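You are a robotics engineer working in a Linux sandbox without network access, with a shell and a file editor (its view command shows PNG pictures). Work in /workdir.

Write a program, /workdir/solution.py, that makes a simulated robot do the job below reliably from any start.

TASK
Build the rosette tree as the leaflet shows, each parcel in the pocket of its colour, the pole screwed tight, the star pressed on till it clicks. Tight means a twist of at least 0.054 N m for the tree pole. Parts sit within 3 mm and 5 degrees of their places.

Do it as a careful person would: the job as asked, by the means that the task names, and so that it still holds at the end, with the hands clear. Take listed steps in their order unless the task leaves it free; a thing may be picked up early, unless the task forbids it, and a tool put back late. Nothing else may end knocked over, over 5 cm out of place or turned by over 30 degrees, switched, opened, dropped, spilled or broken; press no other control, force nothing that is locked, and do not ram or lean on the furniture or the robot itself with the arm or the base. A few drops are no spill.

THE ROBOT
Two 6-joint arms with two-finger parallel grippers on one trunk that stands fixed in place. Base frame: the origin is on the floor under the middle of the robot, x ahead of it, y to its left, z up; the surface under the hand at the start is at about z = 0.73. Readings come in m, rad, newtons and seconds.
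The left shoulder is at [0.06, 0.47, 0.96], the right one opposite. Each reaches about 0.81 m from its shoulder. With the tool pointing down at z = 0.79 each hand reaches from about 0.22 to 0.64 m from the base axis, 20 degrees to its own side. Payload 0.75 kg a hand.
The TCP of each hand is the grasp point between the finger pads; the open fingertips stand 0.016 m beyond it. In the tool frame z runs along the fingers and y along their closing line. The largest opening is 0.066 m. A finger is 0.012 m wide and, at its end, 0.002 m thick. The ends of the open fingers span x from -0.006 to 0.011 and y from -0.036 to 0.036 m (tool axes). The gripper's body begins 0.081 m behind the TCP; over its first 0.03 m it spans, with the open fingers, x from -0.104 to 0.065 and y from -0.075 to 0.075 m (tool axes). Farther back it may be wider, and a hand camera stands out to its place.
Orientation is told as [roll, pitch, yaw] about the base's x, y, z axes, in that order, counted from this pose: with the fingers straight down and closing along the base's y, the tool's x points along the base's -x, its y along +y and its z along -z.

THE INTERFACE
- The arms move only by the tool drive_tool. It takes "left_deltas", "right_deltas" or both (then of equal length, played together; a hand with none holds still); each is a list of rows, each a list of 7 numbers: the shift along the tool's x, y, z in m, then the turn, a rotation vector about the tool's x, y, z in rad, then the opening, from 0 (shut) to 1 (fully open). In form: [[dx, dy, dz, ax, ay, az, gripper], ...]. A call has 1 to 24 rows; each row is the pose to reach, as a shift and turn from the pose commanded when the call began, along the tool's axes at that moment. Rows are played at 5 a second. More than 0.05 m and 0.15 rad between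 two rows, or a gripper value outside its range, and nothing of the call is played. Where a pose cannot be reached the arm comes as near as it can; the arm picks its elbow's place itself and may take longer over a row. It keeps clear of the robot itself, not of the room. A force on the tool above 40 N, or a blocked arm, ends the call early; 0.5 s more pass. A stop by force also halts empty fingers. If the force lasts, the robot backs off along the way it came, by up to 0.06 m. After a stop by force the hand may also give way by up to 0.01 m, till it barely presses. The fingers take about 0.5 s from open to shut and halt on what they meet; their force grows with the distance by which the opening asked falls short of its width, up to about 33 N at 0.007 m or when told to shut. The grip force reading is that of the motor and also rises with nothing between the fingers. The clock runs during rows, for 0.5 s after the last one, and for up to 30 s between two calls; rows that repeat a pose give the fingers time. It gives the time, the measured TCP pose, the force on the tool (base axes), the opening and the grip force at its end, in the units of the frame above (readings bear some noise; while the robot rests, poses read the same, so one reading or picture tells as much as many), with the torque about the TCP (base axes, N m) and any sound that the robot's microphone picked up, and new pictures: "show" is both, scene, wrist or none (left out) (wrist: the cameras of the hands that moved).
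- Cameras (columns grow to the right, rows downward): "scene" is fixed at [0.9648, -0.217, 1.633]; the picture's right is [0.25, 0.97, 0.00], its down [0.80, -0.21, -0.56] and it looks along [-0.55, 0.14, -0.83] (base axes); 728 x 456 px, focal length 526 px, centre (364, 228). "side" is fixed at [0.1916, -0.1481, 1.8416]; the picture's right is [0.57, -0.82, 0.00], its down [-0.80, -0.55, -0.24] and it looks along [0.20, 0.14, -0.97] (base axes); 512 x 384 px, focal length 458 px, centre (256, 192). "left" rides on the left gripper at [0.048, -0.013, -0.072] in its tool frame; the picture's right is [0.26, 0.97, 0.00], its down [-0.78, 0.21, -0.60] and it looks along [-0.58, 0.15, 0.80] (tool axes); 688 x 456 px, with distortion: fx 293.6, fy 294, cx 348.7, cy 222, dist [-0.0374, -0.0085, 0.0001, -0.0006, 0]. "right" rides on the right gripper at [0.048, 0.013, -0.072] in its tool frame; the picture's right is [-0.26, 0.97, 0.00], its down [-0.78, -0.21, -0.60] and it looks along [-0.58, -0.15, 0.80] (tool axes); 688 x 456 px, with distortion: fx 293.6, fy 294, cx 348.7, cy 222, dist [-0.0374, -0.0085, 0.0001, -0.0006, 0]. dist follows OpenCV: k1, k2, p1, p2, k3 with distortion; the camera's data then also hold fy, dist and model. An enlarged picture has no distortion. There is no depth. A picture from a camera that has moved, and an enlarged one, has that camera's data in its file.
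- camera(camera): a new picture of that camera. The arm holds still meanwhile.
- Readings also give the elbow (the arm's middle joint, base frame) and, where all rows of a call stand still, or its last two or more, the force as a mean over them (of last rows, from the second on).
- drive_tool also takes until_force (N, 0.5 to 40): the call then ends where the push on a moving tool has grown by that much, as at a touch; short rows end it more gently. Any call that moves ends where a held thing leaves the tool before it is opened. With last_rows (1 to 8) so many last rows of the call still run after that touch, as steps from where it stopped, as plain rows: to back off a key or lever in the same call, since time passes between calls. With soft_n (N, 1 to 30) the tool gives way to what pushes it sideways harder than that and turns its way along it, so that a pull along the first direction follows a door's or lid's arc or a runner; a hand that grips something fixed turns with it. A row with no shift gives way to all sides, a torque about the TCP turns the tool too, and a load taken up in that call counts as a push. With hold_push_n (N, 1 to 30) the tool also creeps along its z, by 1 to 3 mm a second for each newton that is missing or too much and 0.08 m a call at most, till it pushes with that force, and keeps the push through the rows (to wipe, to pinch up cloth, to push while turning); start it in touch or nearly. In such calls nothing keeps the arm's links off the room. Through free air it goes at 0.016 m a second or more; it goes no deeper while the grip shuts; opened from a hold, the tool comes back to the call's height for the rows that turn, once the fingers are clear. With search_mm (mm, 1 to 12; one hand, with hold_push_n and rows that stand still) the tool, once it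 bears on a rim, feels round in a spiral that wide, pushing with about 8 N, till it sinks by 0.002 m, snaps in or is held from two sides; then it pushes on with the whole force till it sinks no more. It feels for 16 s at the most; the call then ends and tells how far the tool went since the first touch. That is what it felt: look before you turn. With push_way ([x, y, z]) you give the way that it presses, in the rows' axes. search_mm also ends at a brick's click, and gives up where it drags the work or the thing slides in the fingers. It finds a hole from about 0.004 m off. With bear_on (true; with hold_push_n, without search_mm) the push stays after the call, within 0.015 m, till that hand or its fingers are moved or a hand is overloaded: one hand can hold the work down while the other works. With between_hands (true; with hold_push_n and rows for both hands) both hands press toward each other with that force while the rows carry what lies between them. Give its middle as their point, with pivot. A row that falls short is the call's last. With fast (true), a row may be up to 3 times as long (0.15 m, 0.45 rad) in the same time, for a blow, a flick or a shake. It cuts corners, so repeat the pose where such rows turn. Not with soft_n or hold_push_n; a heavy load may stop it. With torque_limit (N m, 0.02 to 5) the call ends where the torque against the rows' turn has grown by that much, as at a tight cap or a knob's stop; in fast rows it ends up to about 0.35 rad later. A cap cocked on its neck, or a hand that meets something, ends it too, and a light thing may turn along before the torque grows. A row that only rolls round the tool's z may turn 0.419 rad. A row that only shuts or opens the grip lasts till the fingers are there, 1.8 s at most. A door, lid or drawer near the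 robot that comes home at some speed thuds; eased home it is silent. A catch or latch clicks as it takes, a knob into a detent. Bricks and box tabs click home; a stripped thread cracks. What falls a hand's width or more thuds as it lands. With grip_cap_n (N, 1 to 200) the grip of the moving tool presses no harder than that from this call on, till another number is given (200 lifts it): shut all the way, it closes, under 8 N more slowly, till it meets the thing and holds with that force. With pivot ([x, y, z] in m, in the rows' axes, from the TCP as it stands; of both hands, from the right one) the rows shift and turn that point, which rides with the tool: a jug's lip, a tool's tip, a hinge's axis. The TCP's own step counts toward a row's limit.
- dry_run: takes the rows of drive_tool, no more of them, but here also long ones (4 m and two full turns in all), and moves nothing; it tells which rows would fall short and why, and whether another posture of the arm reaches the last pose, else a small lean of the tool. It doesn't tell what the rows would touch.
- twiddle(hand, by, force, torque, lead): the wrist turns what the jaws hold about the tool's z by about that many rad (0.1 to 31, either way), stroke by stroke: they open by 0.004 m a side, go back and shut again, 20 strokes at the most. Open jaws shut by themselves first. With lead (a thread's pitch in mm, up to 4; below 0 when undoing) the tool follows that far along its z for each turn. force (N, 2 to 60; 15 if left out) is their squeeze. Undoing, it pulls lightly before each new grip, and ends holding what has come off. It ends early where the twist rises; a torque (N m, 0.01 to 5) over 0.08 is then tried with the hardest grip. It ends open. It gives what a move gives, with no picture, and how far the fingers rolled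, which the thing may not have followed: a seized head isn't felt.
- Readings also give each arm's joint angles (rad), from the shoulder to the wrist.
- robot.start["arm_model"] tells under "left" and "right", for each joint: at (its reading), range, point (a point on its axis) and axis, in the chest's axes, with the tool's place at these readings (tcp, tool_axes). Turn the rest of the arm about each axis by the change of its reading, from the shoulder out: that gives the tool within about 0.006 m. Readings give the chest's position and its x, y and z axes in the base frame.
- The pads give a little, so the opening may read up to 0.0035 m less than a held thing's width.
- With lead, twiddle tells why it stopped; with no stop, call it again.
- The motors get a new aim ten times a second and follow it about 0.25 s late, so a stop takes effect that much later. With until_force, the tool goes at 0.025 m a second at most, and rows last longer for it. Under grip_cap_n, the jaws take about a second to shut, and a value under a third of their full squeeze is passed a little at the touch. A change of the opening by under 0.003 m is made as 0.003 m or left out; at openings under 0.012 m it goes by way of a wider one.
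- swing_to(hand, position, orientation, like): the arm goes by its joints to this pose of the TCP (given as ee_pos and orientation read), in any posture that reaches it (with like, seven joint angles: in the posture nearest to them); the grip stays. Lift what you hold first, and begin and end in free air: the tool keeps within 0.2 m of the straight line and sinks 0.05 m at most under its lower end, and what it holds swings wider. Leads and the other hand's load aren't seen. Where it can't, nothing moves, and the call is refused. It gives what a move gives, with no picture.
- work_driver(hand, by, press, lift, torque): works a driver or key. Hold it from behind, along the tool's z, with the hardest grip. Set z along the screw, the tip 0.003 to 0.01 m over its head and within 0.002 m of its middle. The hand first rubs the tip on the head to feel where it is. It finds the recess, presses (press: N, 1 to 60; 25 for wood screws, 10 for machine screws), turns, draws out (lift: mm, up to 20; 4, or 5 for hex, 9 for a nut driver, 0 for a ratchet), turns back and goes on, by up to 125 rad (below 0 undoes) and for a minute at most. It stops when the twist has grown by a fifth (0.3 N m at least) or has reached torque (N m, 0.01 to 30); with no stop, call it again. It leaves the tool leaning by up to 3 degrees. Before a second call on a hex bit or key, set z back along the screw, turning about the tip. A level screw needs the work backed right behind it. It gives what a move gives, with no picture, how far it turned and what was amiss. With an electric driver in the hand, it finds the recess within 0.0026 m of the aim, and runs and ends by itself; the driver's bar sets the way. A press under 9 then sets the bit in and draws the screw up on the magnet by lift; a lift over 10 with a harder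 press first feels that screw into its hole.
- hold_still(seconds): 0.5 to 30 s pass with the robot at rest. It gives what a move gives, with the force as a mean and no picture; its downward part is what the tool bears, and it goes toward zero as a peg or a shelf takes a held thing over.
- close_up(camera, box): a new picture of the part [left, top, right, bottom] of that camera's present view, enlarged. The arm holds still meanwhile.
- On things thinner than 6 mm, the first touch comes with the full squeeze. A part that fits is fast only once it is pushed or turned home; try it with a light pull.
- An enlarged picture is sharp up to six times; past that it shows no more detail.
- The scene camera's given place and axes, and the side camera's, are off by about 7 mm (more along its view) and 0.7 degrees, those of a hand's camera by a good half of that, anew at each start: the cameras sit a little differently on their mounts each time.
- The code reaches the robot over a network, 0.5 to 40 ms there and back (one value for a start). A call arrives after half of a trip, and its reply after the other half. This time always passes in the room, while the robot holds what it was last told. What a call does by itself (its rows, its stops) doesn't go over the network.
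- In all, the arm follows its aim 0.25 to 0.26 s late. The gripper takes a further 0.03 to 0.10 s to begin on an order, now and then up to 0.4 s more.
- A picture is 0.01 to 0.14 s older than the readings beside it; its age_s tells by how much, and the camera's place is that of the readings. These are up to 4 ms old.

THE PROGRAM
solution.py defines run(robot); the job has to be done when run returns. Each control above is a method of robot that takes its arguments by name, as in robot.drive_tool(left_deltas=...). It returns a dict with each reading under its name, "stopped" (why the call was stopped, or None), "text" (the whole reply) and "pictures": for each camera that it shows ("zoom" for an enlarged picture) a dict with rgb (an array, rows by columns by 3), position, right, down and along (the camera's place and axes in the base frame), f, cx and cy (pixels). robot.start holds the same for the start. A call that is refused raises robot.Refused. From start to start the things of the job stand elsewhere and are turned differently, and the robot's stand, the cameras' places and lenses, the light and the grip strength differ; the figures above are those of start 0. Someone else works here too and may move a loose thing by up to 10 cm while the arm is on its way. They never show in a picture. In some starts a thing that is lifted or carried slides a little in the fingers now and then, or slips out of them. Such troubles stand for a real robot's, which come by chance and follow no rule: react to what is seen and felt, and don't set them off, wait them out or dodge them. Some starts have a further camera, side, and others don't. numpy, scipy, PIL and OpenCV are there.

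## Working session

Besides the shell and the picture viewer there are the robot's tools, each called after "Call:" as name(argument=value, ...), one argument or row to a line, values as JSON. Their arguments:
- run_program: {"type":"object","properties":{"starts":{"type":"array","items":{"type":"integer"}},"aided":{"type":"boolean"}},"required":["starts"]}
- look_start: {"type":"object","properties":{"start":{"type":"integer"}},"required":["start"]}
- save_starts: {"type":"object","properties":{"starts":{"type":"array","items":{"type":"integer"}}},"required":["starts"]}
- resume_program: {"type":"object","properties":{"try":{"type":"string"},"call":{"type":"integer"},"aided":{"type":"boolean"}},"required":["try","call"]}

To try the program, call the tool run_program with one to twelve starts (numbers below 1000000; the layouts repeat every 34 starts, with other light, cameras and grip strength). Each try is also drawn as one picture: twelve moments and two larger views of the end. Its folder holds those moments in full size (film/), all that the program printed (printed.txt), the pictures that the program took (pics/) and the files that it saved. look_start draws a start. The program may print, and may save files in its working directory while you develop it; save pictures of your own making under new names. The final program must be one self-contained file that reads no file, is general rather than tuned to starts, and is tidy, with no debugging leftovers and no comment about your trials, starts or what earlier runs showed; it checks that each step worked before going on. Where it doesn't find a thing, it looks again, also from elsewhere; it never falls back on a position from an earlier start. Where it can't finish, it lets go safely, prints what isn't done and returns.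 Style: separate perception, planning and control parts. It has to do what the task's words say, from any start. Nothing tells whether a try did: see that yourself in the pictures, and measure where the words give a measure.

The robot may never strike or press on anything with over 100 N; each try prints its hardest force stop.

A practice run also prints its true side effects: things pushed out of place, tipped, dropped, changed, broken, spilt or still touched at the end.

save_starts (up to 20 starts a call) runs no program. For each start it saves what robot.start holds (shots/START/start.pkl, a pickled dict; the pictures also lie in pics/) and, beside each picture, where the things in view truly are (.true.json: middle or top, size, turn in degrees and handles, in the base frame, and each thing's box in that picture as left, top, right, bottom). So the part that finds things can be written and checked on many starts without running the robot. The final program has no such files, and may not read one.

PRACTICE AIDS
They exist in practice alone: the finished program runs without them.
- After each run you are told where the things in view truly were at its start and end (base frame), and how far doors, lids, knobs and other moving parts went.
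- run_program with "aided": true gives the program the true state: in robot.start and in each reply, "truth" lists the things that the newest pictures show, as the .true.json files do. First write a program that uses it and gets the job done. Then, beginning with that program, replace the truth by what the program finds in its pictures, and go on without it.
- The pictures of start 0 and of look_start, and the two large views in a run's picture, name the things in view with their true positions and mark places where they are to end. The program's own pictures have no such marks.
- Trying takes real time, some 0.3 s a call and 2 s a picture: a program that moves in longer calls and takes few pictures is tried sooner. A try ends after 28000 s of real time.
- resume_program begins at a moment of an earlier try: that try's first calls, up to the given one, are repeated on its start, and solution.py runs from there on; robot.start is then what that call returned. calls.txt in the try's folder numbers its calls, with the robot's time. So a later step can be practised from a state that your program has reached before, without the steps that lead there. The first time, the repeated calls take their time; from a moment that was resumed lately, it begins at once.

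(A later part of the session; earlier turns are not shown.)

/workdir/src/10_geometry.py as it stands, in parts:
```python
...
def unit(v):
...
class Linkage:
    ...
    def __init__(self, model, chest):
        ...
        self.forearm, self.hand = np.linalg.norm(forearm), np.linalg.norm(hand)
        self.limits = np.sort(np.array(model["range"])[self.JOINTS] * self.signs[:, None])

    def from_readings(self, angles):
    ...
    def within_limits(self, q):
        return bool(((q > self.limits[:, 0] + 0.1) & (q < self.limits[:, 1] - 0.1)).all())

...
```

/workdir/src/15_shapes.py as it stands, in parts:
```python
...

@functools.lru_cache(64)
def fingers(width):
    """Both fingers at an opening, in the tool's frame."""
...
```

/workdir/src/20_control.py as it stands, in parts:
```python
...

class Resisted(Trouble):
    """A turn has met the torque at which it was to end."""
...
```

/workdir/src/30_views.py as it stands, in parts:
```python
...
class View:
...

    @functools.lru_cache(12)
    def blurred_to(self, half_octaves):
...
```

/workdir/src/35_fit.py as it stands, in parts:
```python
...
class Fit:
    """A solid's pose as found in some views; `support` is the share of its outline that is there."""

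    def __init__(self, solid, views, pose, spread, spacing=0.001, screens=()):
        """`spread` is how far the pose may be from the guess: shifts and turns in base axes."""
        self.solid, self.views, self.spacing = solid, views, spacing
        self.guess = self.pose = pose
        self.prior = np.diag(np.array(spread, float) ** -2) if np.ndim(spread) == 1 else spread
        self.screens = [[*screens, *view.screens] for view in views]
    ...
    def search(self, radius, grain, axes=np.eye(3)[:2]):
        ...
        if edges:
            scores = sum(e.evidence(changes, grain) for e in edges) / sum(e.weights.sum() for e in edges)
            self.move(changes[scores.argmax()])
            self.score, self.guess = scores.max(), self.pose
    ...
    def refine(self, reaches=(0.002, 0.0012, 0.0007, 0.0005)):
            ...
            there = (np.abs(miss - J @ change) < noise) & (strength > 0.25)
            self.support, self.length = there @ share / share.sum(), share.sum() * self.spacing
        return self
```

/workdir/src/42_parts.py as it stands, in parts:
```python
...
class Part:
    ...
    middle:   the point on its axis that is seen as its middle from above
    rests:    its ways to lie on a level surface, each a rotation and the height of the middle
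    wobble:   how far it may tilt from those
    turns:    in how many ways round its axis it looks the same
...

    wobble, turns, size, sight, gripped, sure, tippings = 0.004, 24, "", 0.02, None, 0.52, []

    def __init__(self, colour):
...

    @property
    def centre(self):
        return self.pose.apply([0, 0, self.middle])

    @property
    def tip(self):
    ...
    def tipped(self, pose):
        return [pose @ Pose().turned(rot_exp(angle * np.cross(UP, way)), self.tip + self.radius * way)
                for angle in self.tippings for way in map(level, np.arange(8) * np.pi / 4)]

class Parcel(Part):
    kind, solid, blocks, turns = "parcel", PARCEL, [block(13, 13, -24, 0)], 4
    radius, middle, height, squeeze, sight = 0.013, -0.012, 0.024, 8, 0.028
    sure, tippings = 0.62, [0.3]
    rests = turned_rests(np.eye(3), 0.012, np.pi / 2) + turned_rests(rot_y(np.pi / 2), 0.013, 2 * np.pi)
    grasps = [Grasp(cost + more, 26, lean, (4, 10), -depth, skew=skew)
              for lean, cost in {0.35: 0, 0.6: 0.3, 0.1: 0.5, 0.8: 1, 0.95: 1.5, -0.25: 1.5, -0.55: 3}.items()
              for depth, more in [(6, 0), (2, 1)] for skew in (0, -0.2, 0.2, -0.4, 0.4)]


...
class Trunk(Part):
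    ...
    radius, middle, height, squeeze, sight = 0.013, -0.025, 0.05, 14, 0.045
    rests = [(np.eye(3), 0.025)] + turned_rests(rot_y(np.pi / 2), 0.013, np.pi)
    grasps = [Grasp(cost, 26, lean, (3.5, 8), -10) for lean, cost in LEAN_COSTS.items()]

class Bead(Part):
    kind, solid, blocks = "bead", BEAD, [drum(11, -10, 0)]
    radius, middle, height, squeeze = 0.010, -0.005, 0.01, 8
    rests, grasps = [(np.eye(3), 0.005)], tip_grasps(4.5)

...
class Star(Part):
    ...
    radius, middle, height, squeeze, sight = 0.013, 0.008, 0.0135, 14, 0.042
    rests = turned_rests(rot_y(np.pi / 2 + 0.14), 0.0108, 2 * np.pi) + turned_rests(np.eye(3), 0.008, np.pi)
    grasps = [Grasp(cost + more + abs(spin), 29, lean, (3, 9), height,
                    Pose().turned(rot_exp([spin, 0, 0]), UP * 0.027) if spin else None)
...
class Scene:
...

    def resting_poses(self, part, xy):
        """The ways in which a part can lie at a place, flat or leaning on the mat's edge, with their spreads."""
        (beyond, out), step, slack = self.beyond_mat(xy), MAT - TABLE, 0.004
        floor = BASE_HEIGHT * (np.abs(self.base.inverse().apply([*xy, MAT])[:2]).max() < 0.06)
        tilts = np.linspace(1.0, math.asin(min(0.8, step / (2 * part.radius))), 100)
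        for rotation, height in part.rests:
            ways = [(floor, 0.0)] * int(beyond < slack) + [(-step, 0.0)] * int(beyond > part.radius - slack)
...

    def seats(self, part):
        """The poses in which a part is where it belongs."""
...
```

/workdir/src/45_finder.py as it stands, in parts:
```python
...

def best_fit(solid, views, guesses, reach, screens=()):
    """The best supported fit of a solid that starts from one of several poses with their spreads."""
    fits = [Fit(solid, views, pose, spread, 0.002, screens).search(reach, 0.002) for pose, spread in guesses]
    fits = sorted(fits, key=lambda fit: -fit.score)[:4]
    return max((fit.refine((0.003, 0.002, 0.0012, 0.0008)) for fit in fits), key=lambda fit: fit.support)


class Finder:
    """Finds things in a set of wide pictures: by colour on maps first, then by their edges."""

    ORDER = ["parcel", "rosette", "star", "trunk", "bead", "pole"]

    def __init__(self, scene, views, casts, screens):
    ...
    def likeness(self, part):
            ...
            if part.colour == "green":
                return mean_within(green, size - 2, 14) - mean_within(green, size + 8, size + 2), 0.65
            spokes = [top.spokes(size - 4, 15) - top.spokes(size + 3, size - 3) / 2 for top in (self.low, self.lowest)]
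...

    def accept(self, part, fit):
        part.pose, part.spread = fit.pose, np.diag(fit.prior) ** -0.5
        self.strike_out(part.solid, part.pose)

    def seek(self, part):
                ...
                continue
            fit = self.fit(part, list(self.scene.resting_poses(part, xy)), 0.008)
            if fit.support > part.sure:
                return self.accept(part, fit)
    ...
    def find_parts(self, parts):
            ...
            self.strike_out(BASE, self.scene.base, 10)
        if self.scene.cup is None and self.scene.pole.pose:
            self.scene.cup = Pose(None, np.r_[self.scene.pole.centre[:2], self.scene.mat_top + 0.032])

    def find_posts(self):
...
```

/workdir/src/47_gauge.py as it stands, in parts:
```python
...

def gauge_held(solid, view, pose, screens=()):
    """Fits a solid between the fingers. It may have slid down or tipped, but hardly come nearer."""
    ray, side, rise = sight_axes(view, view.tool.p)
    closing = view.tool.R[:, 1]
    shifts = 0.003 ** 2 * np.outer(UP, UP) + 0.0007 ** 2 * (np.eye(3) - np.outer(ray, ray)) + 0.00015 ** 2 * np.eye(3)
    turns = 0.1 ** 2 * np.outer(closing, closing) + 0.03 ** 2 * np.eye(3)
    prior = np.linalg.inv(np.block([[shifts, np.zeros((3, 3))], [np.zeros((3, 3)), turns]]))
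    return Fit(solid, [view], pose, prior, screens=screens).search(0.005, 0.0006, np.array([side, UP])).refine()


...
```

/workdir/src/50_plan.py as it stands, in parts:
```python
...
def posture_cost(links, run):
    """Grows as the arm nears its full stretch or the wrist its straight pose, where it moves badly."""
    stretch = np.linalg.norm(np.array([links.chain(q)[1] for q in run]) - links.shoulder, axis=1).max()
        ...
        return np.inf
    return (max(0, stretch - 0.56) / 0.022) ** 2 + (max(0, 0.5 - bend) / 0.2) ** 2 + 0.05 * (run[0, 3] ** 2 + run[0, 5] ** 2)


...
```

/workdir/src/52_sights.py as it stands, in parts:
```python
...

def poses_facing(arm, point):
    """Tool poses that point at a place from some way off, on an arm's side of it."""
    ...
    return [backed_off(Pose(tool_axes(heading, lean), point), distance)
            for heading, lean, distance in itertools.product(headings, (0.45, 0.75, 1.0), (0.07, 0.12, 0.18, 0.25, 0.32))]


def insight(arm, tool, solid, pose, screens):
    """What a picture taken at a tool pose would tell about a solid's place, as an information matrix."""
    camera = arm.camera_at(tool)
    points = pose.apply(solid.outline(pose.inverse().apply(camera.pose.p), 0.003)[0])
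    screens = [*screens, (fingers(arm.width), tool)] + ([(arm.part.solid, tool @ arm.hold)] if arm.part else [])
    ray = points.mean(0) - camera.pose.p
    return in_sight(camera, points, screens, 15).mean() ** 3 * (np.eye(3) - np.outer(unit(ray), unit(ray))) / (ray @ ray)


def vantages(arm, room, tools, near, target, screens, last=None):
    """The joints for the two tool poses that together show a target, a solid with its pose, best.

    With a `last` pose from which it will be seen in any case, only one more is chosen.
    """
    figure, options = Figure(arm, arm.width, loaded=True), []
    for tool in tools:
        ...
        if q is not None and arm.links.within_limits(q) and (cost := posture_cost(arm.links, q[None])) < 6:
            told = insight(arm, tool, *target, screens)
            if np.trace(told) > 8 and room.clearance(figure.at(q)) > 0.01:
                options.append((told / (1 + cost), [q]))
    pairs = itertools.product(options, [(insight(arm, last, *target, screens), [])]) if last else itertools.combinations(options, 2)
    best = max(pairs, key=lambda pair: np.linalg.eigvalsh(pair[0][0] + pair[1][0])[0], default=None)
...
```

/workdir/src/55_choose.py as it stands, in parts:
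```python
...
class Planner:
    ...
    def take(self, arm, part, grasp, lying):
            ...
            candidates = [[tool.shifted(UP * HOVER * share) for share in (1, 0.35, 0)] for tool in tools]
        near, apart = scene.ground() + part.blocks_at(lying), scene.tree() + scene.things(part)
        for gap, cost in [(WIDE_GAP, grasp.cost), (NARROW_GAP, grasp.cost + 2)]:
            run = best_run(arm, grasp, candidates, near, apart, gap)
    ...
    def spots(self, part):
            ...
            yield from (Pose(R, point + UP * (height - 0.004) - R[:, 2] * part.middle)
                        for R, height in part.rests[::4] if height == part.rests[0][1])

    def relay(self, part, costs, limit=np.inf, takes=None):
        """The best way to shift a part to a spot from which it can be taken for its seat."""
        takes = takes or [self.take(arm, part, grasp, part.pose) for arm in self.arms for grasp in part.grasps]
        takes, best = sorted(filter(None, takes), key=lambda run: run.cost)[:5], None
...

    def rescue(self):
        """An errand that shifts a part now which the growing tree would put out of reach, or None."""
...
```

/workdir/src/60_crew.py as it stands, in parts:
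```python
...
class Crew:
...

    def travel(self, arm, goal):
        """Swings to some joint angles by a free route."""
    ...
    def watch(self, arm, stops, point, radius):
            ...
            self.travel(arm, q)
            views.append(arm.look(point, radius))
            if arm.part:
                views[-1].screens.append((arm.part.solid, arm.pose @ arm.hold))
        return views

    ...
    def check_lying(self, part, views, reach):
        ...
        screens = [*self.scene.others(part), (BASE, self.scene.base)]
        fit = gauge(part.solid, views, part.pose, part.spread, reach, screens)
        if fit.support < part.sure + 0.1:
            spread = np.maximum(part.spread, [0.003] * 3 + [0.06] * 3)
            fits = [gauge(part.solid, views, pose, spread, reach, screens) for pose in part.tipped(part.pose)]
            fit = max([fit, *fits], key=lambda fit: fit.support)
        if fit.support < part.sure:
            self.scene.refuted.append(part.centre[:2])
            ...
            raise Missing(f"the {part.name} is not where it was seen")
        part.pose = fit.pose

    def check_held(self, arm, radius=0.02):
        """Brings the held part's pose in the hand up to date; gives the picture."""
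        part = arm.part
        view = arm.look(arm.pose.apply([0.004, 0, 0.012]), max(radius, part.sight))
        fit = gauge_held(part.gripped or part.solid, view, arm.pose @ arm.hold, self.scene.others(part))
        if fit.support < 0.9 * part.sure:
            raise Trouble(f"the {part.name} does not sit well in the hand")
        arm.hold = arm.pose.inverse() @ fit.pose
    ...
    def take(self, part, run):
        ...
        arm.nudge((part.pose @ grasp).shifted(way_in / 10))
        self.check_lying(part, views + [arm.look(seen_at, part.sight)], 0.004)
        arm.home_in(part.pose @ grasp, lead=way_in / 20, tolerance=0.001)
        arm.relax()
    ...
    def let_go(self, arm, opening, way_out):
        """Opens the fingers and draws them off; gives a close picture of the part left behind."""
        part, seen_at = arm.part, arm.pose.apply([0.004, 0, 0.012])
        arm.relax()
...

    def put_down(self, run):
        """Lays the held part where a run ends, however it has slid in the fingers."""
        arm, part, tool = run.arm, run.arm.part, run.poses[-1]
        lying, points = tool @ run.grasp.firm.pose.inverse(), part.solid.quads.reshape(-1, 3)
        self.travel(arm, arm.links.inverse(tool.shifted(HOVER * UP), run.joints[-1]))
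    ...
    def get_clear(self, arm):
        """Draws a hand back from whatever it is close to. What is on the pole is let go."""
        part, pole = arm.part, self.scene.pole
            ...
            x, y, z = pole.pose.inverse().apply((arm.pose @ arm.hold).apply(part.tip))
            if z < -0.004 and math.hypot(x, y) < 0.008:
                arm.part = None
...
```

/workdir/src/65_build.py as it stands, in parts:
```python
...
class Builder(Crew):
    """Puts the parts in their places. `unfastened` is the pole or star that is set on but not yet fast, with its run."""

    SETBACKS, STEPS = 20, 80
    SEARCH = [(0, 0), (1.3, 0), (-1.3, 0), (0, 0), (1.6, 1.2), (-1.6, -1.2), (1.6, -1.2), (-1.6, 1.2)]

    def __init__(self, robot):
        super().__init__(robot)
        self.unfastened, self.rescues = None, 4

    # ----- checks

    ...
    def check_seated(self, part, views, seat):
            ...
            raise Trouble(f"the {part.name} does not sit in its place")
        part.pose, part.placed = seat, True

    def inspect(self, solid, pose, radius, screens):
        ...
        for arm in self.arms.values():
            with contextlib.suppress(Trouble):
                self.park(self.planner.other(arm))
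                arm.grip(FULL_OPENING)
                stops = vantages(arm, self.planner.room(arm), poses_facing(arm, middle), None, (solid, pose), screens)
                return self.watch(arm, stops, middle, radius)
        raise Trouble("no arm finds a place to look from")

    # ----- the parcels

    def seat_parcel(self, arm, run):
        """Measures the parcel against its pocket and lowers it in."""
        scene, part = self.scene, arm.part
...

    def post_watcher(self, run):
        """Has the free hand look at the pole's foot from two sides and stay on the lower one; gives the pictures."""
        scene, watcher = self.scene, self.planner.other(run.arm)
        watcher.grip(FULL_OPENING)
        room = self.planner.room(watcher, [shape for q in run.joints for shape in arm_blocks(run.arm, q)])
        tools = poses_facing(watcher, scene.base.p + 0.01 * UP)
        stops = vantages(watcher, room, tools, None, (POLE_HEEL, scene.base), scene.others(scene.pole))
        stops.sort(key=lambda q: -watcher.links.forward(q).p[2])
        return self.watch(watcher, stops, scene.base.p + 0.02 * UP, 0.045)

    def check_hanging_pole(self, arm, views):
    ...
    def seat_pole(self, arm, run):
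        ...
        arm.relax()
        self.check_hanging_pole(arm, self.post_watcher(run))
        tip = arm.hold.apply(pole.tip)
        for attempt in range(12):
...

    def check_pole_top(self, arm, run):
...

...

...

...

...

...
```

View /workdir/tmp/a.png

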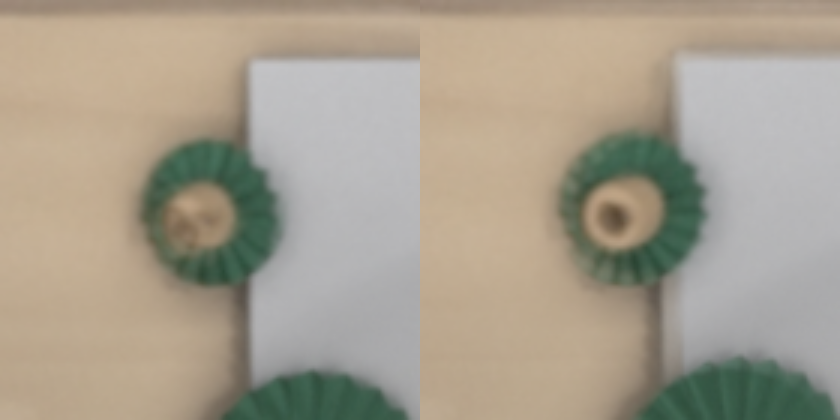

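```bash
cd /workdir && cp -r src tmp/src_041 && python3 - <<'E'
exec(open('tmp/sub.py').read())
# geometry: limits
sub('src/10_geometry.py','''        self.limits = np.sort(np.array(model["range"])[self.JOINTS] * self.signs[:, None])
''','''        self.limits = np.sort(np.array(model["range"])[self.JOINTS] * self.signs[:, None]) + [0.1, -0.1]
        self.limits[1, 1] += 0.075
''','''((q > self.limits[:, 0] + 0.1) & (q < self.limits[:, 1] - 0.1))''','''((q > self.limits[:, 0]) & (q < self.limits[:, 1]))''')
sub('src/50_plan.py','''    """Grows as the arm nears its full stretch or the wrist its straight pose, where it moves badly."""''',
'''    """Grows as the arm nears its full stretch, the shoulder its stop or the wrist its straight pose."""''',
'''    return (max(0, stretch - 0.56) / 0.022) ** 2 + (max(0, 0.5 - bend) / 0.2) ** 2 + 0.05 * (run[0, 3] ** 2 + run[0, 5] ** 2)
''','''    strains = np.array([(stretch - 0.56) / 0.022, (0.5 - bend) / 0.2, (run[:, 1].max() - links.limits[1, 1]) / 0.04 + 2])
    return (np.maximum(strains, 0) ** 2).sum() + 0.05 * (run[0, 3] ** 2 + run[0, 5] ** 2)
''')
sub('src/30_views.py','lru_cache(12)','lru_cache(8)')
sub('src/20_control.py','''class Resisted(Trouble):''','''class Askew(Trouble):
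    """A part does not sit in the hand as it was believed to."""


class Resisted(Trouble):''')
sub('src/35_fit.py','''            self.support, self.length = there @ share / share.sum(), share.sum() * self.spacing
''','''            self.support = there @ share / max(share.sum(), self.LEAST_OUTLINE / self.spacing)
''','''the share of its outline that is there."""
''','''the share of its outline that is there."""

    LEAST_OUTLINE = 0.03
''','''/ sum(e.weights.sum() for e in edges)
''','''/ max(
                sum(e.weights.sum() for e in edges), self.LEAST_OUTLINE / self.spacing)
''')
# parts
sub('src/42_parts.py','''    rests:    its ways to lie on a level surface, each a rotation and the height of the middle
''','''    rests:    its usual ways to lie on a level surface, each a rotation and the height of the middle
    falls:    its further ways to lie after a fall
''','''    wobble, turns, size, sight, gripped, sure, tippings = 0.004, 24, "", 0.02, None, 0.52, []
''','''    wobble, turns, size, sight, gripped, sure, falls, tippings = 0.004, 24, "", 0.02, None, 0.52, [], [0.3]
''','''    sure, tippings = 0.62, [0.3]
    rests = turned_rests(np.eye(3), 0.012, np.pi / 2) + turned_rests(rot_y(np.pi / 2), 0.013, 2 * np.pi)
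    grasps = [Grasp(cost + more, 26, lean, (4, 10), -depth, skew=skew)
              for lean, cost in {0.35: 0, 0.6: 0.3, 0.1: 0.5, 0.8: 1, 0.95: 1.5, -0.25: 1.5, -0.55: 3}.items()
              for depth, more in [(6, 0), (2, 1)] for skew in (0, -0.2, 0.2, -0.4, 0.4)]
''','''    rests, falls = turned_rests(np.eye(3), 0.012, np.pi / 2), turned_rests(rot_y(np.pi / 2), 0.013, 2 * np.pi)
    grasps = [Grasp(cost + more, 26, lean, (4, pad), -depth, skew=skew)
              for lean, cost in {0.35: 0, 0.6: 0.3, 0.1: 0.5, 0.8: 1, 0.95: 1.5, 1.2: 2, -0.25: 1.5, -0.55: 3}.items()
              for pad, depth, more in [(10, 6, 0), (10, 2, 1), (17, 9, 3)] for skew in (0, -0.2, 0.2, -0.4, 0.4)]
''','''kind, solid, blocks, turns = "parcel", PARCEL, [block(13, 13, -24, 0)], 4''','''kind, solid, blocks, turns, sure = "parcel", PARCEL, [block(13, 13, -24, 0)], 4, 0.62''',
'''    rests = [(np.eye(3), 0.025)] + turned_rests(rot_y(np.pi / 2), 0.013, np.pi)
''','''    rests, falls = [(np.eye(3), 0.025)], turned_rests(rot_y(np.pi / 2), 0.013, 2 * np.pi)
''','''0.010, -0.005, 0.01, 8
''','''0.010, -0.005, 0.01, 18
''','''    rests = turned_rests(rot_y(np.pi / 2 + 0.14), 0.0108, 2 * np.pi) + turned_rests(np.eye(3), 0.008, np.pi)
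''','''    rests, falls = turned_rests(rot_y(np.pi / 2 + 0.14), 0.0108, 2 * np.pi), turned_rests(np.eye(3), 0.008, np.pi)
''','''    def resting_poses(self, part, xy):
        """The ways in which a part can lie at a place, flat or leaning on the mat's edge, with their spreads."""
''','''    def resting_poses(self, part, xy, rests):
        """The poses in which a part can rest at a place, flat or leaning on the mat's edge, with their spreads."""
''','for rotation, height in part.rests:','for rotation, height in rests:','''    def seats(self, part):''','''    def rival_poses(self, part):
        """Other poses, with their spreads, that a part may have about its believed place."""
        spread = np.maximum(part.spread, [0.003] * 3 + [0.06] * 3)
        rivals = [(pose, spread) for pose in [part.pose, *part.tipped(part.pose)]]
        rivals += self.resting_poses(part, part.centre[:2], part.rests + part.falls)
        return [(pose.shifted(rise * UP), spread) for pose, spread in rivals for rise in (0, -0.005, 0.005)]

    def seats(self, part):''','''        return [pose @ Pose().turned(rot_exp(angle * np.cross(UP, way)), self.tip + self.radius * way)
''','''        return [pose @ Pose().turned(rot_exp(angle * np.cross(UP, way)), self.tip + self.radius * way)
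''')
sub('src/45_finder.py','size + 8, size + 2), 0.65','size + 8, size + 2), 0.45',
'''    def accept(self, part, fit):
        part.pose, part.spread = fit.pose, np.diag(fit.prior) ** -0.5
        self.strike_out(part.solid, part.pose)
''','''    def fit_resting(self, part, xy):
        """Fits a part at a place as it usually lies, or as fallen over where that is clearly better."""
        fit = self.fit(part, list(self.scene.resting_poses(part, xy, part.rests)), 0.008)
        if part.falls and fit.support < part.sure + 0.1:
            fit = clearly_better(fit, self.fit(part, list(self.scene.resting_poses(part, xy, part.falls)), 0.008), 0.15)
        return fit

    def accept(self, part, fit):
        part.pose, part.spread = fit.pose, fit.spread
        self.strike_out(part.solid, part.pose)
''','''            fit = self.fit(part, list(self.scene.resting_poses(part, xy)), 0.008)
''','''            fit = self.fit_resting(part, xy)
''','''        if self.scene.cup is None and self.scene.pole.pose:
            self.scene.cup = Pose(None, np.r_[self.scene.pole.centre[:2], self.scene.mat_top + 0.032])
''','''        if self.scene.pole in parts and self.scene.pole.pose:
            self.scene.cup = Pose(None, np.r_[self.scene.pole.centre[:2], self.scene.mat_top + 0.032])
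''','''def best_fit(solid, views, guesses, reach, screens=()):
    """The best supported fit of a solid that starts from one of several poses with their spreads."""
    fits = [Fit(solid, views, pose, spread, 0.002, screens).search(reach, 0.002) for pose, spread in guesses]
    fits = sorted(fits, key=lambda fit: -fit.score)[:4]
    return max((fit.refine((0.003, 0.002, 0.0012, 0.0008)) for fit in fits), key=lambda fit: fit.support)


''','')
open('src/35_fit.py','a').write('''

def best_fit(solid, views, guesses, reach, screens=()):
    """The best supported fit of a solid that starts from one of several poses with their spreads."""
    fits = [Fit(solid, views, pose, spread, 0.002, screens).search(reach, 0.002) for pose, spread in guesses]
    fits = sorted(fits, key=lambda fit: -fit.score)[:4 + len(fits) // 12]
    return max((fit.refine((0.003, 0.002, 0.0012, 0.0008)) for fit in fits), key=lambda fit: fit.support)


def clearly_better(fit, rival, margin):
    return rival if rival.support > fit.support + margin else fit
''')
sub('src/35_fit.py','''        self.solid, self.views, self.spacing = solid, views, spacing
''','''        self.solid, self.views, self.spread, self.spacing = solid, views, spread, spacing
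''','''        """`spread` is how far the pose may be from the guess: shifts and turns in base axes."""''','''        """`spread` is how far the pose may be from the guess: shifts and turns in base axes, or their covariance."""''',
'if np.ndim(spread) == 1 else spread','if np.ndim(spread) == 1 else np.linalg.inv(spread)')
sub('src/47_gauge.py','''def gauge_held(solid, view, pose, screens=()):
    """Fits a solid between the fingers. It may have slid down or tipped, but hardly come nearer."""
    ray, side, rise = sight_axes(view, view.tool.p)
    closing = view.tool.R[:, 1]
    shifts = 0.003 ** 2 * np.outer(UP, UP) + 0.0007 ** 2 * (np.eye(3) - np.outer(ray, ray)) + 0.00015 ** 2 * np.eye(3)
    turns = 0.1 ** 2 * np.outer(closing, closing) + 0.03 ** 2 * np.eye(3)
    prior = np.linalg.inv(np.block([[shifts, np.zeros((3, 3))], [np.zeros((3, 3)), turns]]))
    return Fit(solid, [view], pose, prior, screens=screens).search(0.005, 0.0006, np.array([side, UP])).refine()
''','''def gauge_lying(part, views, rivals, reach, screens):
    """Fits a part where it is believed to lie, and tries some rival poses if that is not convincing."""
    fit = gauge(part.solid, views, part.pose, part.spread, reach, screens)
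    if fit.support > part.sure + 0.2:
        return fit
    rival = best_fit(part.solid, views, rivals, 1.4 * reach, screens)
    return clearly_better(fit, gauge(part.solid, views, rival.pose, rival.spread, 0.004, screens), 0.06)


def gauge_pivoting(attempt, pose, tool, shifts):
    """Fits a thing that may have tipped between the fingers; `attempt` makes a fit from a pose and its spread."""
    closing, pads = tool.R[:, 1], tool.apply(PADS)
    spread = np.zeros((6, 6))
    spread[:3, :3], spread[3:, 3:] = shifts, 0.1 ** 2 * np.outer(closing, closing) + 0.03 ** 2 * np.eye(3)
    fit = attempt(pose, spread)
    if fit.support > 0.7:
        return fit
    rivals = [attempt(pose.turned(rot_exp(angle * closing), pads), spread) for angle in (-0.6, -0.4, -0.2, 0.2, 0.4, 0.6)]
    return clearly_better(fit, max(rivals, key=lambda rival: rival.support), 0.1)


def gauge_held(solid, view, pose, screens):
    """Fits a solid in the hand whose camera took the view. It may have slid, but hardly come nearer."""
    ray, side, _ = sight_axes(view, view.tool.p)
    shifts = 0.003 ** 2 * np.outer(UP, UP) + 0.0007 ** 2 * (np.eye(3) - np.outer(ray, ray)) + 0.00015 ** 2 * np.eye(3)

    def attempt(start, spread):
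        return Fit(solid, [view], start, spread, screens=screens).search(0.005, 0.0006, np.array([side, UP])).refine()
    return gauge_pivoting(attempt, pose, view.tool, shifts)


def gauge_shown(solid, views, pose, hand, screens):
    """Fits a solid in the other hand, given as its fingers with their pose; the arms disagree by millimetres."""
    def attempt(start, spread):
        rough = gauge(solid, views, start, spread, 0.01, screens)
        shape, tool = hand
        return Fit(solid, views, rough.pose, spread, screens=[*screens, (shape, tool.shifted(rough.pose.p - start.p))]).refine()
    return gauge_pivoting(attempt, pose, hand[1], 0.004 ** 2 * np.eye(3))
''')
sub('src/15_shapes.py','''@functools.lru_cache(64)
def fingers''','''PADS = np.array([0.004, 0.0, 0.012])


@functools.lru_cache(64)
def fingers''')
sub('src/52_sights.py','''def poses_facing(arm, point):''','''def poses_facing(arm, point, leans=(0.45, 0.75, 1.0)):''','itertools.product(headings, (0.45, 0.75, 1.0), (0.07','itertools.product(headings, leans, (0.07',
'''def insight(arm, tool, solid, pose, screens):
    """What a picture taken at a tool pose would tell about a solid's place, as an information matrix."""
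    camera = arm.camera_at(tool)
    points = pose.apply(solid.outline(pose.inverse().apply(camera.pose.p), 0.003)[0])
    screens = [*screens, (fingers(arm.width), tool)] + ([(arm.part.solid, tool @ arm.hold)] if arm.part else [])
    ray = points.mean(0) - camera.pose.p
    return in_sight(camera, points, screens, 15).mean() ** 3 * (np.eye(3) - np.outer(unit(ray), unit(ray))) / (ray @ ray)


def vantages(arm, room, tools, near, target, screens, last=None):
    """The joints for the two tool poses that together show a target, a solid with its pose, best.
''','''def insight(arm, tool, targets, screens):
    """What a picture taken at a tool pose would tell about the targets' place, as an information matrix."""
    camera, screens = arm.camera_at(tool), [*screens, (fingers(arm.width), tool)]
    outlines = [pose.apply(solid.outline(pose.inverse().apply(camera.pose.p), 0.003)[0]) for solid, pose in targets]
    shown = np.prod([in_sight(camera, points, screens, 15).sum() / max(len(points), 10) for points in outlines])
    ray = np.concatenate(outlines).mean(0) - camera.pose.p
    return shown ** (3 / len(targets)) * (np.eye(3) - np.outer(unit(ray), unit(ray))) / (ray @ ray)


def vantages(arm, room, tools, near, targets, screens, last=None):
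    """The joints for the two tool poses that together show some targets, each a solid with its pose, best.
''','''    figure, options = Figure(arm, arm.width, loaded=True), []''','''    figure, options = Figure(arm, arm.width), []''',
'insight(arm, tool, *target, screens)','insight(arm, tool, targets, screens)','insight(arm, last, *target, screens)','insight(arm, last, targets, screens)')
sub('src/55_choose.py','''        near, apart = scene.ground() + part.blocks_at(lying), scene.tree() + scene.things(part)
''','''        afloat = np.clip(Room(scene.ground()).distances(lying.apply(part.solid.quads.reshape(-1, 3))).min(), -0.01, 0.003)
        near = [(frame.shifted(afloat * UP), shape) for frame, shape in scene.ground()] + part.blocks_at(lying)
        apart = scene.tree() + scene.things(part)
''','''                        for R, height in part.rests[::4] if height == part.rests[0][1])
''','''                        for R, height in part.rests[::4])
''','''    def relay(self, part, costs, limit=np.inf, takes=None):
''','''    def relay(self, part, costs, limit=np.inf):
''','''        takes = takes or [self.take(''','''        takes = [self.take(''','''    def rescue(self):''','''    def clearing(self, wanted):
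        """An errand that shifts a part which lies in the way of the wanted one, or None."""
        others = [part for part in self.scene.loose() if part.pose and part is not wanted and part.kind != "pole"]
        for part in sorted(others, key=lambda part: np.linalg.norm(part.centre - wanted.centre))[:4]:
            pose, part.pose = part.pose, None
            freed, part.pose = self.errand(wanted), pose
            if freed and (errand := self.relay(part, {(arm, grasp): 0 for arm in self.arms for grasp in part.grasps if grasp.exact})):
                return errand

    def next_errand(self):
        """The best errand for the parts that are due, or else one that makes room for them, or None."""
        due = self.scene.due()
        return (cheapest(map(self.errand, {part.name: part for part in due}.values()))
                or next(filter(None, (self.clearing(part) for part in due if part.pose)), None))

    def rescue(self):''')
# crew
sub('src/60_crew.py','''            views.append(arm.look(point, radius))
            if arm.part:
                views[-1].screens.append((arm.part.solid, arm.pose @ arm.hold))
''','''            views.append(arm.look(point, radius))
''','''    def travel(self, arm, goal):''','''    @property
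    def holder(self):
        return next((arm for arm in self.arms.values() if arm.part), None)

    def travel(self, arm, goal):''','''        fit = gauge(part.solid, views, part.pose, part.spread, reach, screens)
        if fit.support < part.sure + 0.1:
            spread = np.maximum(part.spread, [0.003] * 3 + [0.06] * 3)
            fits = [gauge(part.solid, views, pose, spread, reach, screens) for pose in part.tipped(part.pose)]
            fit = max([fit, *fits], key=lambda fit: fit.support)
''','''        fit = gauge_lying(part, views, self.scene.rival_poses(part), reach, screens)
''','''        part.pose = fit.pose

    def check_held''','''        part.pose, part.spread = min(part.alike(fit.pose), key=lambda pose: pose.gap(part.pose)[1]), fit.spread

    def check_held''','''arm.look(arm.pose.apply([0.004, 0, 0.012]), max(''','''arm.look(arm.pose.apply(PADS), max(''','''            raise Trouble(f"the {part.name} does not sit well in the hand")''','''            raise Askew(f"the {part.name} does not sit well in the hand")''',
'''        self.park(self.planner.other(arm))
        arm.grip(run.opening)
        tools = poses_around(run.poses[0], (0, 20, 40), (-35, 0, 35), (-20, 0, 20))
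        target, seen_at = (part.solid, part.pose), (part.pose @ grasp).apply([0.004, 0, 0.012])
        stops = vantages(arm, self.planner.room(arm), tools, run.joints[0], target, self.scene.others(part), run.poses[-1])
        views = self.watch(arm, stops, seen_at, part.sight + 0.012)
        self.check_lying(part, views, 0.01)
        if planned.gap(part.pose)[0] > 0.008:
            raise Trouble(f"the {part.name} has shifted")
''','''
        def confirm(views, reach, slack):
            self.check_lying(part, views, reach)
            shift, turn = planned.gap(part.pose)
            if shift > slack or turn > 0.25:
                raise Trouble(f"the {part.name} has shifted")

        self.park(self.planner.other(arm))
        arm.grip(run.opening)
        tools = poses_around(run.poses[0], (0, 20, 40), (-35, 0, 35), (-20, 0, 20))
        targets, seen_at = [(part.solid, planned)], run.poses[-1].apply(PADS)
        stops = vantages(arm, self.planner.room(arm), tools, run.joints[0], targets, self.scene.others(part), run.poses[-1])
        views = self.watch(arm, stops, seen_at, part.sight + 0.015)
        confirm(views, 0.01, 0.008)
''','''        self.check_lying(part, views + [arm.look(seen_at, part.sight)], 0.004)
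''','''        confirm(views + [arm.look(seen_at, part.sight + 0.004)], 0.004, 0.012)
''','''arm.part, arm.pose.apply([0.004, 0, 0.012])''','''arm.part, arm.pose.apply(PADS)''',
'''    def put_down(self, run):
        """Lays the held part where a run ends, however it has slid in the fingers."""
        arm, part, tool = run.arm, run.arm.part, run.poses[-1]
''','''    def put_down(self, arm, spot=None):
        """Lays the held part on a spot, or on free mat, or else where it came from, however it has slid in the fingers."""
        part = arm.part
        spots = [spot] if spot else itertools.islice(self.planner.spots(part), 40 * (part.kind != "pole"))
        run = cheapest(self.planner.take(arm, part, self.taken.grasp.firm, spot) for spot in spots) or self.taken
        tool = run.poses[-1]
''','''        with contextlib.suppress(Trouble):
            self.check_held(arm)
''','''        with contextlib.suppress(Askew):
            self.check_held(arm)
''','if z < -0.004 and','if z < -0.012 and','''"""Draws a hand back from whatever it is close to. What is on the pole is let go."""''','''"""Draws a hand back from whatever it is close to. What is well on the pole is let go."""''')
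s=open('src/65_build.py').read()
a=s.index('    def check_pole_top'); b=s.index('        seat = Pose(axes, scene.seats(part)[0].p)')
s=s[:a]+'''    def check_hovering(self, arm, run):
        """Has the free hand measure the held part's tilt and where the pole's top lies from it."""
        scene, part, pole = self.scene, arm.part, self.scene.pole
        solid, held, hand = part.gripped or part.solid, arm.pose @ arm.hold, (fingers(arm.width), arm.pose)
        low, high = pole.pose.apply(-0.01 * UP), held.apply(solid.quads[..., 2].max() * UP)
        tools = poses_facing(self.planner.other(arm), held.apply(part.tip), (1.1, 1.22, 1.34))
        stops = self.post_watcher(run, tools, [(POLE_TOP, pole.pose), (solid, held)], [hand, (solid, held)])
        views = self.watch(self.planner.other(arm), stops, (low + high) / 2, (high - low)[2] / 2 + 0.012)
        fit = gauge_shown(solid, views, held, hand, scene.others(part))
        if fit.support < 0.75 * part.sure:
            raise Askew(f"the {part.name} does not sit well in the hand")
        top = gauge(POLE_TOP, views, pole.pose, [0.003] * 6, 0.01, [*scene.others(pole), (solid, fit.pose)])
        if top.support < 0.45:
            raise Trouble("the pole's top is not where it should be")
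        held = held.turned(fit.pose.R @ held.R.T, arm.pose.apply(PADS))
        place = held.apply(part.tip) + top.pose.p - fit.pose.apply(part.tip)
        arm.hold, pole.pose = arm.pose.inverse() @ held, Pose(rot_between(UP, unit(place - scene.base.p)), place)

    def thread(self, arm, run):
        """Sets the held part on the pole's top and guides it down to its seat."""
        scene, part, pole = self.scene, arm.part, self.scene.pole
        axes = (run.poses[3] @ arm.hold).R
        arm.sounds.clear()

        def tool(depth):
            R = rot_between(axes[:, 2], pole.pose.R[:, 2]) @ axes
            return Pose(R, pole.pose.apply(-depth * UP - part.tip)) @ arm.hold.inverse()

        def check_upright():
            if angle_between((arm.pose @ arm.hold).R[:, 2], pole.pose.R[:, 2]) > 0.16:
                raise Trouble(f"the {part.name} has tipped in the hand")

        self.travel(arm, arm.links.inverse(tool(-0.028), run.joints[0]))
        arm.relax()
        with contextlib.suppress(Askew):
            self.check_held(arm)
        self.check_hovering(arm, run)
        check_upright()
        tip = arm.hold.apply(part.tip)
        arm.line(tool(-0.009), pace=0.6)
        arm.home_in(tool(-0.002), tip)
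        for depth in (0.0005, 0.003, 0.006):
            arm.nudge(tool(depth), tip, free=False)
        self.check_held(arm)
        check_upright()
        if (arm.pose @ arm.hold).apply(part.tip)[2] > pole.pose.p[2] - 0.003:
            raise Trouble(f"the {part.name} does not go onto the pole")
'''+s[b:]
open('src/65_build.py','w').write(s)
sub('src/65_build.py','''    """Puts the parts in their places. `unfastened` is the pole or star that is set on but not yet fast, with its run."""

    SETBACKS, STEPS = 20, 80
    SEARCH = [(0, 0), (1.3, 0), (-1.3, 0), (0, 0), (1.6, 1.2), (-1.6, -1.2), (1.6, -1.2), (-1.6, 1.2)]
''','''    """Puts the parts in their places.

    attempts:   how often the held part may still be brought to its seat before it is taken anew
    brought:    the name of the part that was last brought to its seat and is not yet known to be there
    unfastened: the pole or the star that is set on but not yet fast, with its run
    rescues:    how many parts may still be shifted ahead of time
    """

    SETBACKS, STEPS, ATTEMPTS = 40, 160, 4
''','''        self.unfastened, self.rescues = None, 4
''','''        self.attempts, self.brought, self.unfastened, self.rescues = 0, None, None, 4
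''','''        part.pose, part.placed = seat, True
''','''        part.pose, part.placed, self.brought = seat, True, None
''','None, (solid, pose), screens)','None, [(solid, pose)], screens)',
'''    # ----- the parcels
''','''    def post_watcher(self, run, tools, targets, screens=()):
        """The two postures, the lower one last, in which the free hand sees some targets and is clear of a run."""
        watcher = self.planner.other(run.arm)
        watcher.grip(FULL_OPENING)
        room = self.planner.room(watcher, [shape for q in run.joints for shape in arm_blocks(run.arm, q)])
        stops = vantages(watcher, room, tools, None, targets, [*self.scene.others(self.scene.pole), *screens])
        return sorted(stops, key=lambda q: -watcher.links.forward(q).p[2])

    # ----- the parcels
''','''    def post_watcher(self, run):
        """Has the free hand look at the pole's foot from two sides and stay on the lower one; gives the pictures."""
        scene, watcher = self.scene, self.planner.other(run.arm)
        watcher.grip(FULL_OPENING)
        room = self.planner.room(watcher, [shape for q in run.joints for shape in arm_blocks(run.arm, q)])
        tools = poses_facing(watcher, scene.base.p + 0.01 * UP)
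        stops = vantages(watcher, room, tools, None, (POLE_HEEL, scene.base), scene.others(scene.pole))
        stops.sort(key=lambda q: -watcher.links.forward(q).p[2])
        return self.watch(watcher, stops, scene.base.p + 0.02 * UP, 0.045)
''','''    def watch_foot(self, run):
        """Has the free hand look at the pole's foot from two sides and stay there; gives the pictures."""
        base, watcher = self.scene.base, self.planner.other(run.arm)
        stops = self.post_watcher(run, poses_facing(watcher, base.p + 0.01 * UP), [(POLE_HEEL, base)])
        return self.watch(watcher, stops, base.p + 0.02 * UP, 0.045)
''','self.check_hanging_pole(arm, self.post_watcher(run))','self.check_hanging_pole(arm, self.watch_foot(run))',
'''        self.post_watcher(run)
''','''        self.watch_foot(run)
''','for attempt in range(12):','for attempt in range(7):','''        part.pose, self.unfastened = seat, (part, run)
''','''        part.pose, self.unfastened = seat, (part, run)
        self.park(self.planner.other(arm))
''')
s=open('src/65_build.py').read()
a=s.index('    def run_errand'); b=s.index('    def fasten')
s=s[:a]+'''    def run_errand(self, errand):
        self.attempts = 0
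        self.take(errand.part, errand.take)
        if errand.spot:
            return self.put_down(self.holder, errand.spot)
        self.attempts = self.ATTEMPTS * (2 if errand.part.kind == "pole" else 1)

    def deliver(self, arm):
        """Brings the held part to its seat."""
        part, self.attempts = arm.part, self.attempts - 1
        self.park(self.planner.other(arm))
        run = self.planner.put(arm, part, self.taken.grasp.firm, arm.hold)
        if not run:
            self.attempts = 0
            raise Trouble(f"the {part.name} cannot be brought on as it is held")
        self.brought = part.name
        {"parcel": self.seat_parcel, "pole": self.seat_pole}.get(part.kind, self.thread)(arm, run)

'''+s[b:]
a=s.index('    def recover'); b=s.index('    def build(')
s=s[:a]+'''    def seek_in_seat(self):
        """Looks whether the part that was last brought has got to its seat after all."""
        scene = self.scene
        for part in [part for part in scene.due() if part.name == self.brought and not part.pose][:1]:
            for seat in scene.seats(part) if part.kind not in ("pole", "star") else ():
                with contextlib.suppress(Trouble):
                    return self.check_seated(part, self.inspect(part.solid, seat, part.sight + 0.01, scene.others(part)), seat)

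    def recover(self):
        """Gets the hands clear, and free unless they may try again; then seeks what is not known to be somewhere."""
        scene = self.scene
        for arm in self.arms.values():
            self.get_clear(arm)
        if self.holder and self.attempts:
            return
        if self.holder:
            self.brought = None
            self.put_down(self.holder)
        self.seek_in_seat()
        if not all(part.pose for part in scene.parts):
            self.survey([part for part in scene.loose() if not self.unfastened or part is not self.unfastened[0]])
            self.rescues = max(self.rescues, 1)

    def step(self):
        """Does the next thing that has to be done."""
        scene = self.scene
        if not scene.base:
            self.first_survey()
            if not all(part.pose for part in scene.parts):
                raise Missing("not all parts have been found")
        elif self.unfastened:
            self.fasten(*self.unfastened)
        elif self.holder:
            self.deliver(self.holder)
        elif self.rescues:
            errand = self.planner.rescue()
            self.rescues = self.rescues - 1 if errand else 0
            if errand:
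                self.run_errand(errand)
        elif errand := self.planner.next_errand():
            self.run_errand(errand)
        else:
            for part in scene.due():
                part.pose = None
            raise Missing(f"there is no way to bring the {part.name}")

'''+s[b:]
s=s.replace('self.put_down(self.taken)','self.put_down(arm)')
open('src/65_build.py','w').write(s)
E
dev/build.sh && echo ok
```

```text
ok
```

```bash
cd /workdir && python3 - <<'E'
exec(open('tmp/sub.py').read())
sub('src/65_build.py','''        for part in [part for part in scene.due() if part.name == self.brought and not part.pose][:1]:
            for seat in scene.seats(part) if part.kind not in ("pole", "star") else ():
                with contextlib.suppress(Trouble):
                    return self.check_seated(part, self.inspect(part.solid, seat, part.sight + 0.01, scene.others(part)), seat)
''','''        lost = [part for part in scene.due() if not part.pose and part.kind not in ("pole", "star")]
        for part in lost:
            for seat in scene.seats(part):
                with contextlib.suppress(Trouble):
                    if part.name == self.brought and not part.pose:
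                        self.check_seated(part, self.inspect(part.solid, seat, part.sight + 0.01, scene.others(part)), seat)
''')
E
cat > tmp/mkscenes.py <<'E'
exec(open('tmp/d5.py').read())
# scenes of all saved surveys -> tmp/scene_N.pkl
for a in sys.argv[1:]:
    if '@' in a:
        r,c=a.split('@'); st=int(r.split('start')[1]); V=pickle.load(open(rundir(r)+f'/survey_{c}.pkl','rb'))
        for v in V: v.screens=[(fingers(v.width),v.tool)]
        A={s:Arm(FakeRobot(st%34),s) for s in('left','right')}; pts=calibrate(A,V)
    else:
        st=int(a); A,V,pts=survey(st)
    S=Scene(); S.leaflet=find_leaflet(pts); casts={s:colour_cast([v for v in V if v.side==s]) for s in A}
    t=time.time(); F=Finder(S,V,casts,S.screens()); S.mat=F.find_mat(); S.base=F.find_base(); F.find_parts(S.parts); S.posts=F.find_posts()
    check(a+' %.0fs posts %d'%(time.time()-t,len(S.posts)),S,F,truth(st%34)); pickle.dump(S,open(f'tmp/scene_{st%34}.pkl','wb'))
E
export OMP_NUM_THREADS=1 OPENBLAS_NUM_THREADS=1
(python3 tmp/mkscenes.py 0 2 3 7 15 16 17 18 041_start12@94 > tmp/o1.txt 2>&1 & python3 tmp/mkscenes.py 041_start{1,4,5,6,8,9,10,11}@94 > tmp/o2.txt 2>&1; wait); cat tmp/o1.txt tmp/o2.txt | cut -c1-250
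```

```text
0 11s posts 1  1.60/0.12 0.40/0.02(L1.17) 1.52/0.14 0.42/0.03(L1.06) red bead off 197 [386.5 -260.4 742.0] 1.66/0.14 0.14/0.04(L0.73) 1.55/0.07
2 13s posts 0  1.65/0.07 red bead off 100 [385.3 -51.7 742.4] 0.41/0.03(L1.22) 1.54/0.17 0.38/0.04(L0.81) 1.65/0.08 0.46/0.09(L0.83) 1.74/0.02
3 10s posts 1  1.61/0.09 0.42/0.03(L1.23) 1.52/0.13 0.42/0.04(L0.96) 1.61/0.08 red bead off 263 [296.8 -241.7 744.9] 0.14/0.03(L0.82) 1.64/0.05
7 15s posts 1  1.55/0.15 0.23/0.02(L1.08) 1.62/0.11 red bead off 72 [414.7 -266.3 744.8] 0.42/0.02(L0.96) 1.69/0.09 0.47/0.02(L0.84) 1.67/0.04
15 11s posts 1  1.54/0.11 0.40/0.03(L1.18) red bead off 247 [570.4 -221.0 748.6] 1.46/0.11 0.39/0.05(L0.66) 1.61/0.12 0.19/0.05(L0.88) 1.55/0.04
16 11s posts 1  1.46/0.12 0.27/0.03(L1.22) 1.58/0.16 0.44/0.03(L1.10) 1.67/0.13 red bead off 109 [260.8 -120.6 742.8] 0.47/0.03(L0.91) 1.67/0.02
17 12s posts 1  1.50/0.08 0.33/0.03(L1.20) 1.58/0.13 0.43/0.03(L1.02) 1.64/0.10 red bead off 227 [294.5 -316.4 746.0] 0.15/0.03(L0.83) 1.63/0.02
18 11s posts 1  1.53/0.08 0.35/0.03(L1.17) 1.52/0.19 red bead off 236 [367.4 -139.9 743.2] 0.43/0.02(L1.02) 1.58/0.13 0.15/0.03(L1.01) 1.63/0.03
041_start12@94 11s posts 1  1.52/0.09 0.26/0.03(L1.19) 1.61/0.12 red bead off 207 [618.5 -129.8 747.5] 0.40/0.03(L1.04) 1.63/0.07 0.43/0.02(L0.82) 1.64/0.05
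041_start1@94 15s posts 1  blue parcel off 114 [296.1 36.7 752.0] blue parcel off 217 [529.0 -197.4 750.3] red parcel off 229 [368.1 55.2 750.7] red parcel off 245 [320.3 -138.4 750.9] brown trunk off 64 [515.3 36.1 763.2] giant green rosette off 24 
041_start4@94 17s posts 1  1.48/0.22 0.37/0.04(L1.22) red bead off 109 [360.4 -214.8 740.2] 1.61/0.09 0.42/0.04(L1.09) 1.73/0.10 0.46/0.03(L0.98) 1.53/0.04
041_start5@94 15s posts 1  1.57/0.09 0.22/0.03(L1.19) 1.59/0.14 0.43/0.03(L0.96) red bead off 298 [579.2 -116.3 742.6] 1.69/0.12 0.51/0.02(L1.11) 1.68/0.09
041_start6@94 13s posts 1  1.58/0.10 0.42/0.02(L1.21) 1.60/0.11 0.42/0.03(L0.93) 1.66/0.08 0.13/0.04(L0.56) red bead off 224 [631.7 -335.5 740.9] 1.61/0.14
041_start8@94 13s posts 1  1.58/0.07 0.21/0.03(L1.09) 1.53/0.16 0.41/0.03(L1.06) 1.63/0.08 red bead off 223 [323.3 -164.7 743.6] 0.42/0.05(L0.95) 1.56/0.05
041_start9@94 10s posts 1  1.63/0.18 red bead off 239 [541.4 -217.5 747.5] 0.19/0.03(L1.25) 1.58/0.18 0.45/0.03(L1.04) 1.78/0.13 0.46/0.04(L0.95) 1.63/0.03
041_start10@94 15s posts 1  1.57/0.13 0.24/0.03(L1.20) 1.65/0.16 0.42/0.02(L0.96) 1.81/0.10 red bead off 177 [280.9 -204.8 744.1] 0.48/0.03(L0.91) 1.85/0.05
041_start11@94 20s posts 1  1.67/0.08 0.38/0.03(L1.27) 1.57/0.13 red bead off 100 [403.0 -110.2 747.1] 0.14/0.04(L1.05) 1.73/0.11 0.46/0.03(L1.01) 1.74/0.03
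```

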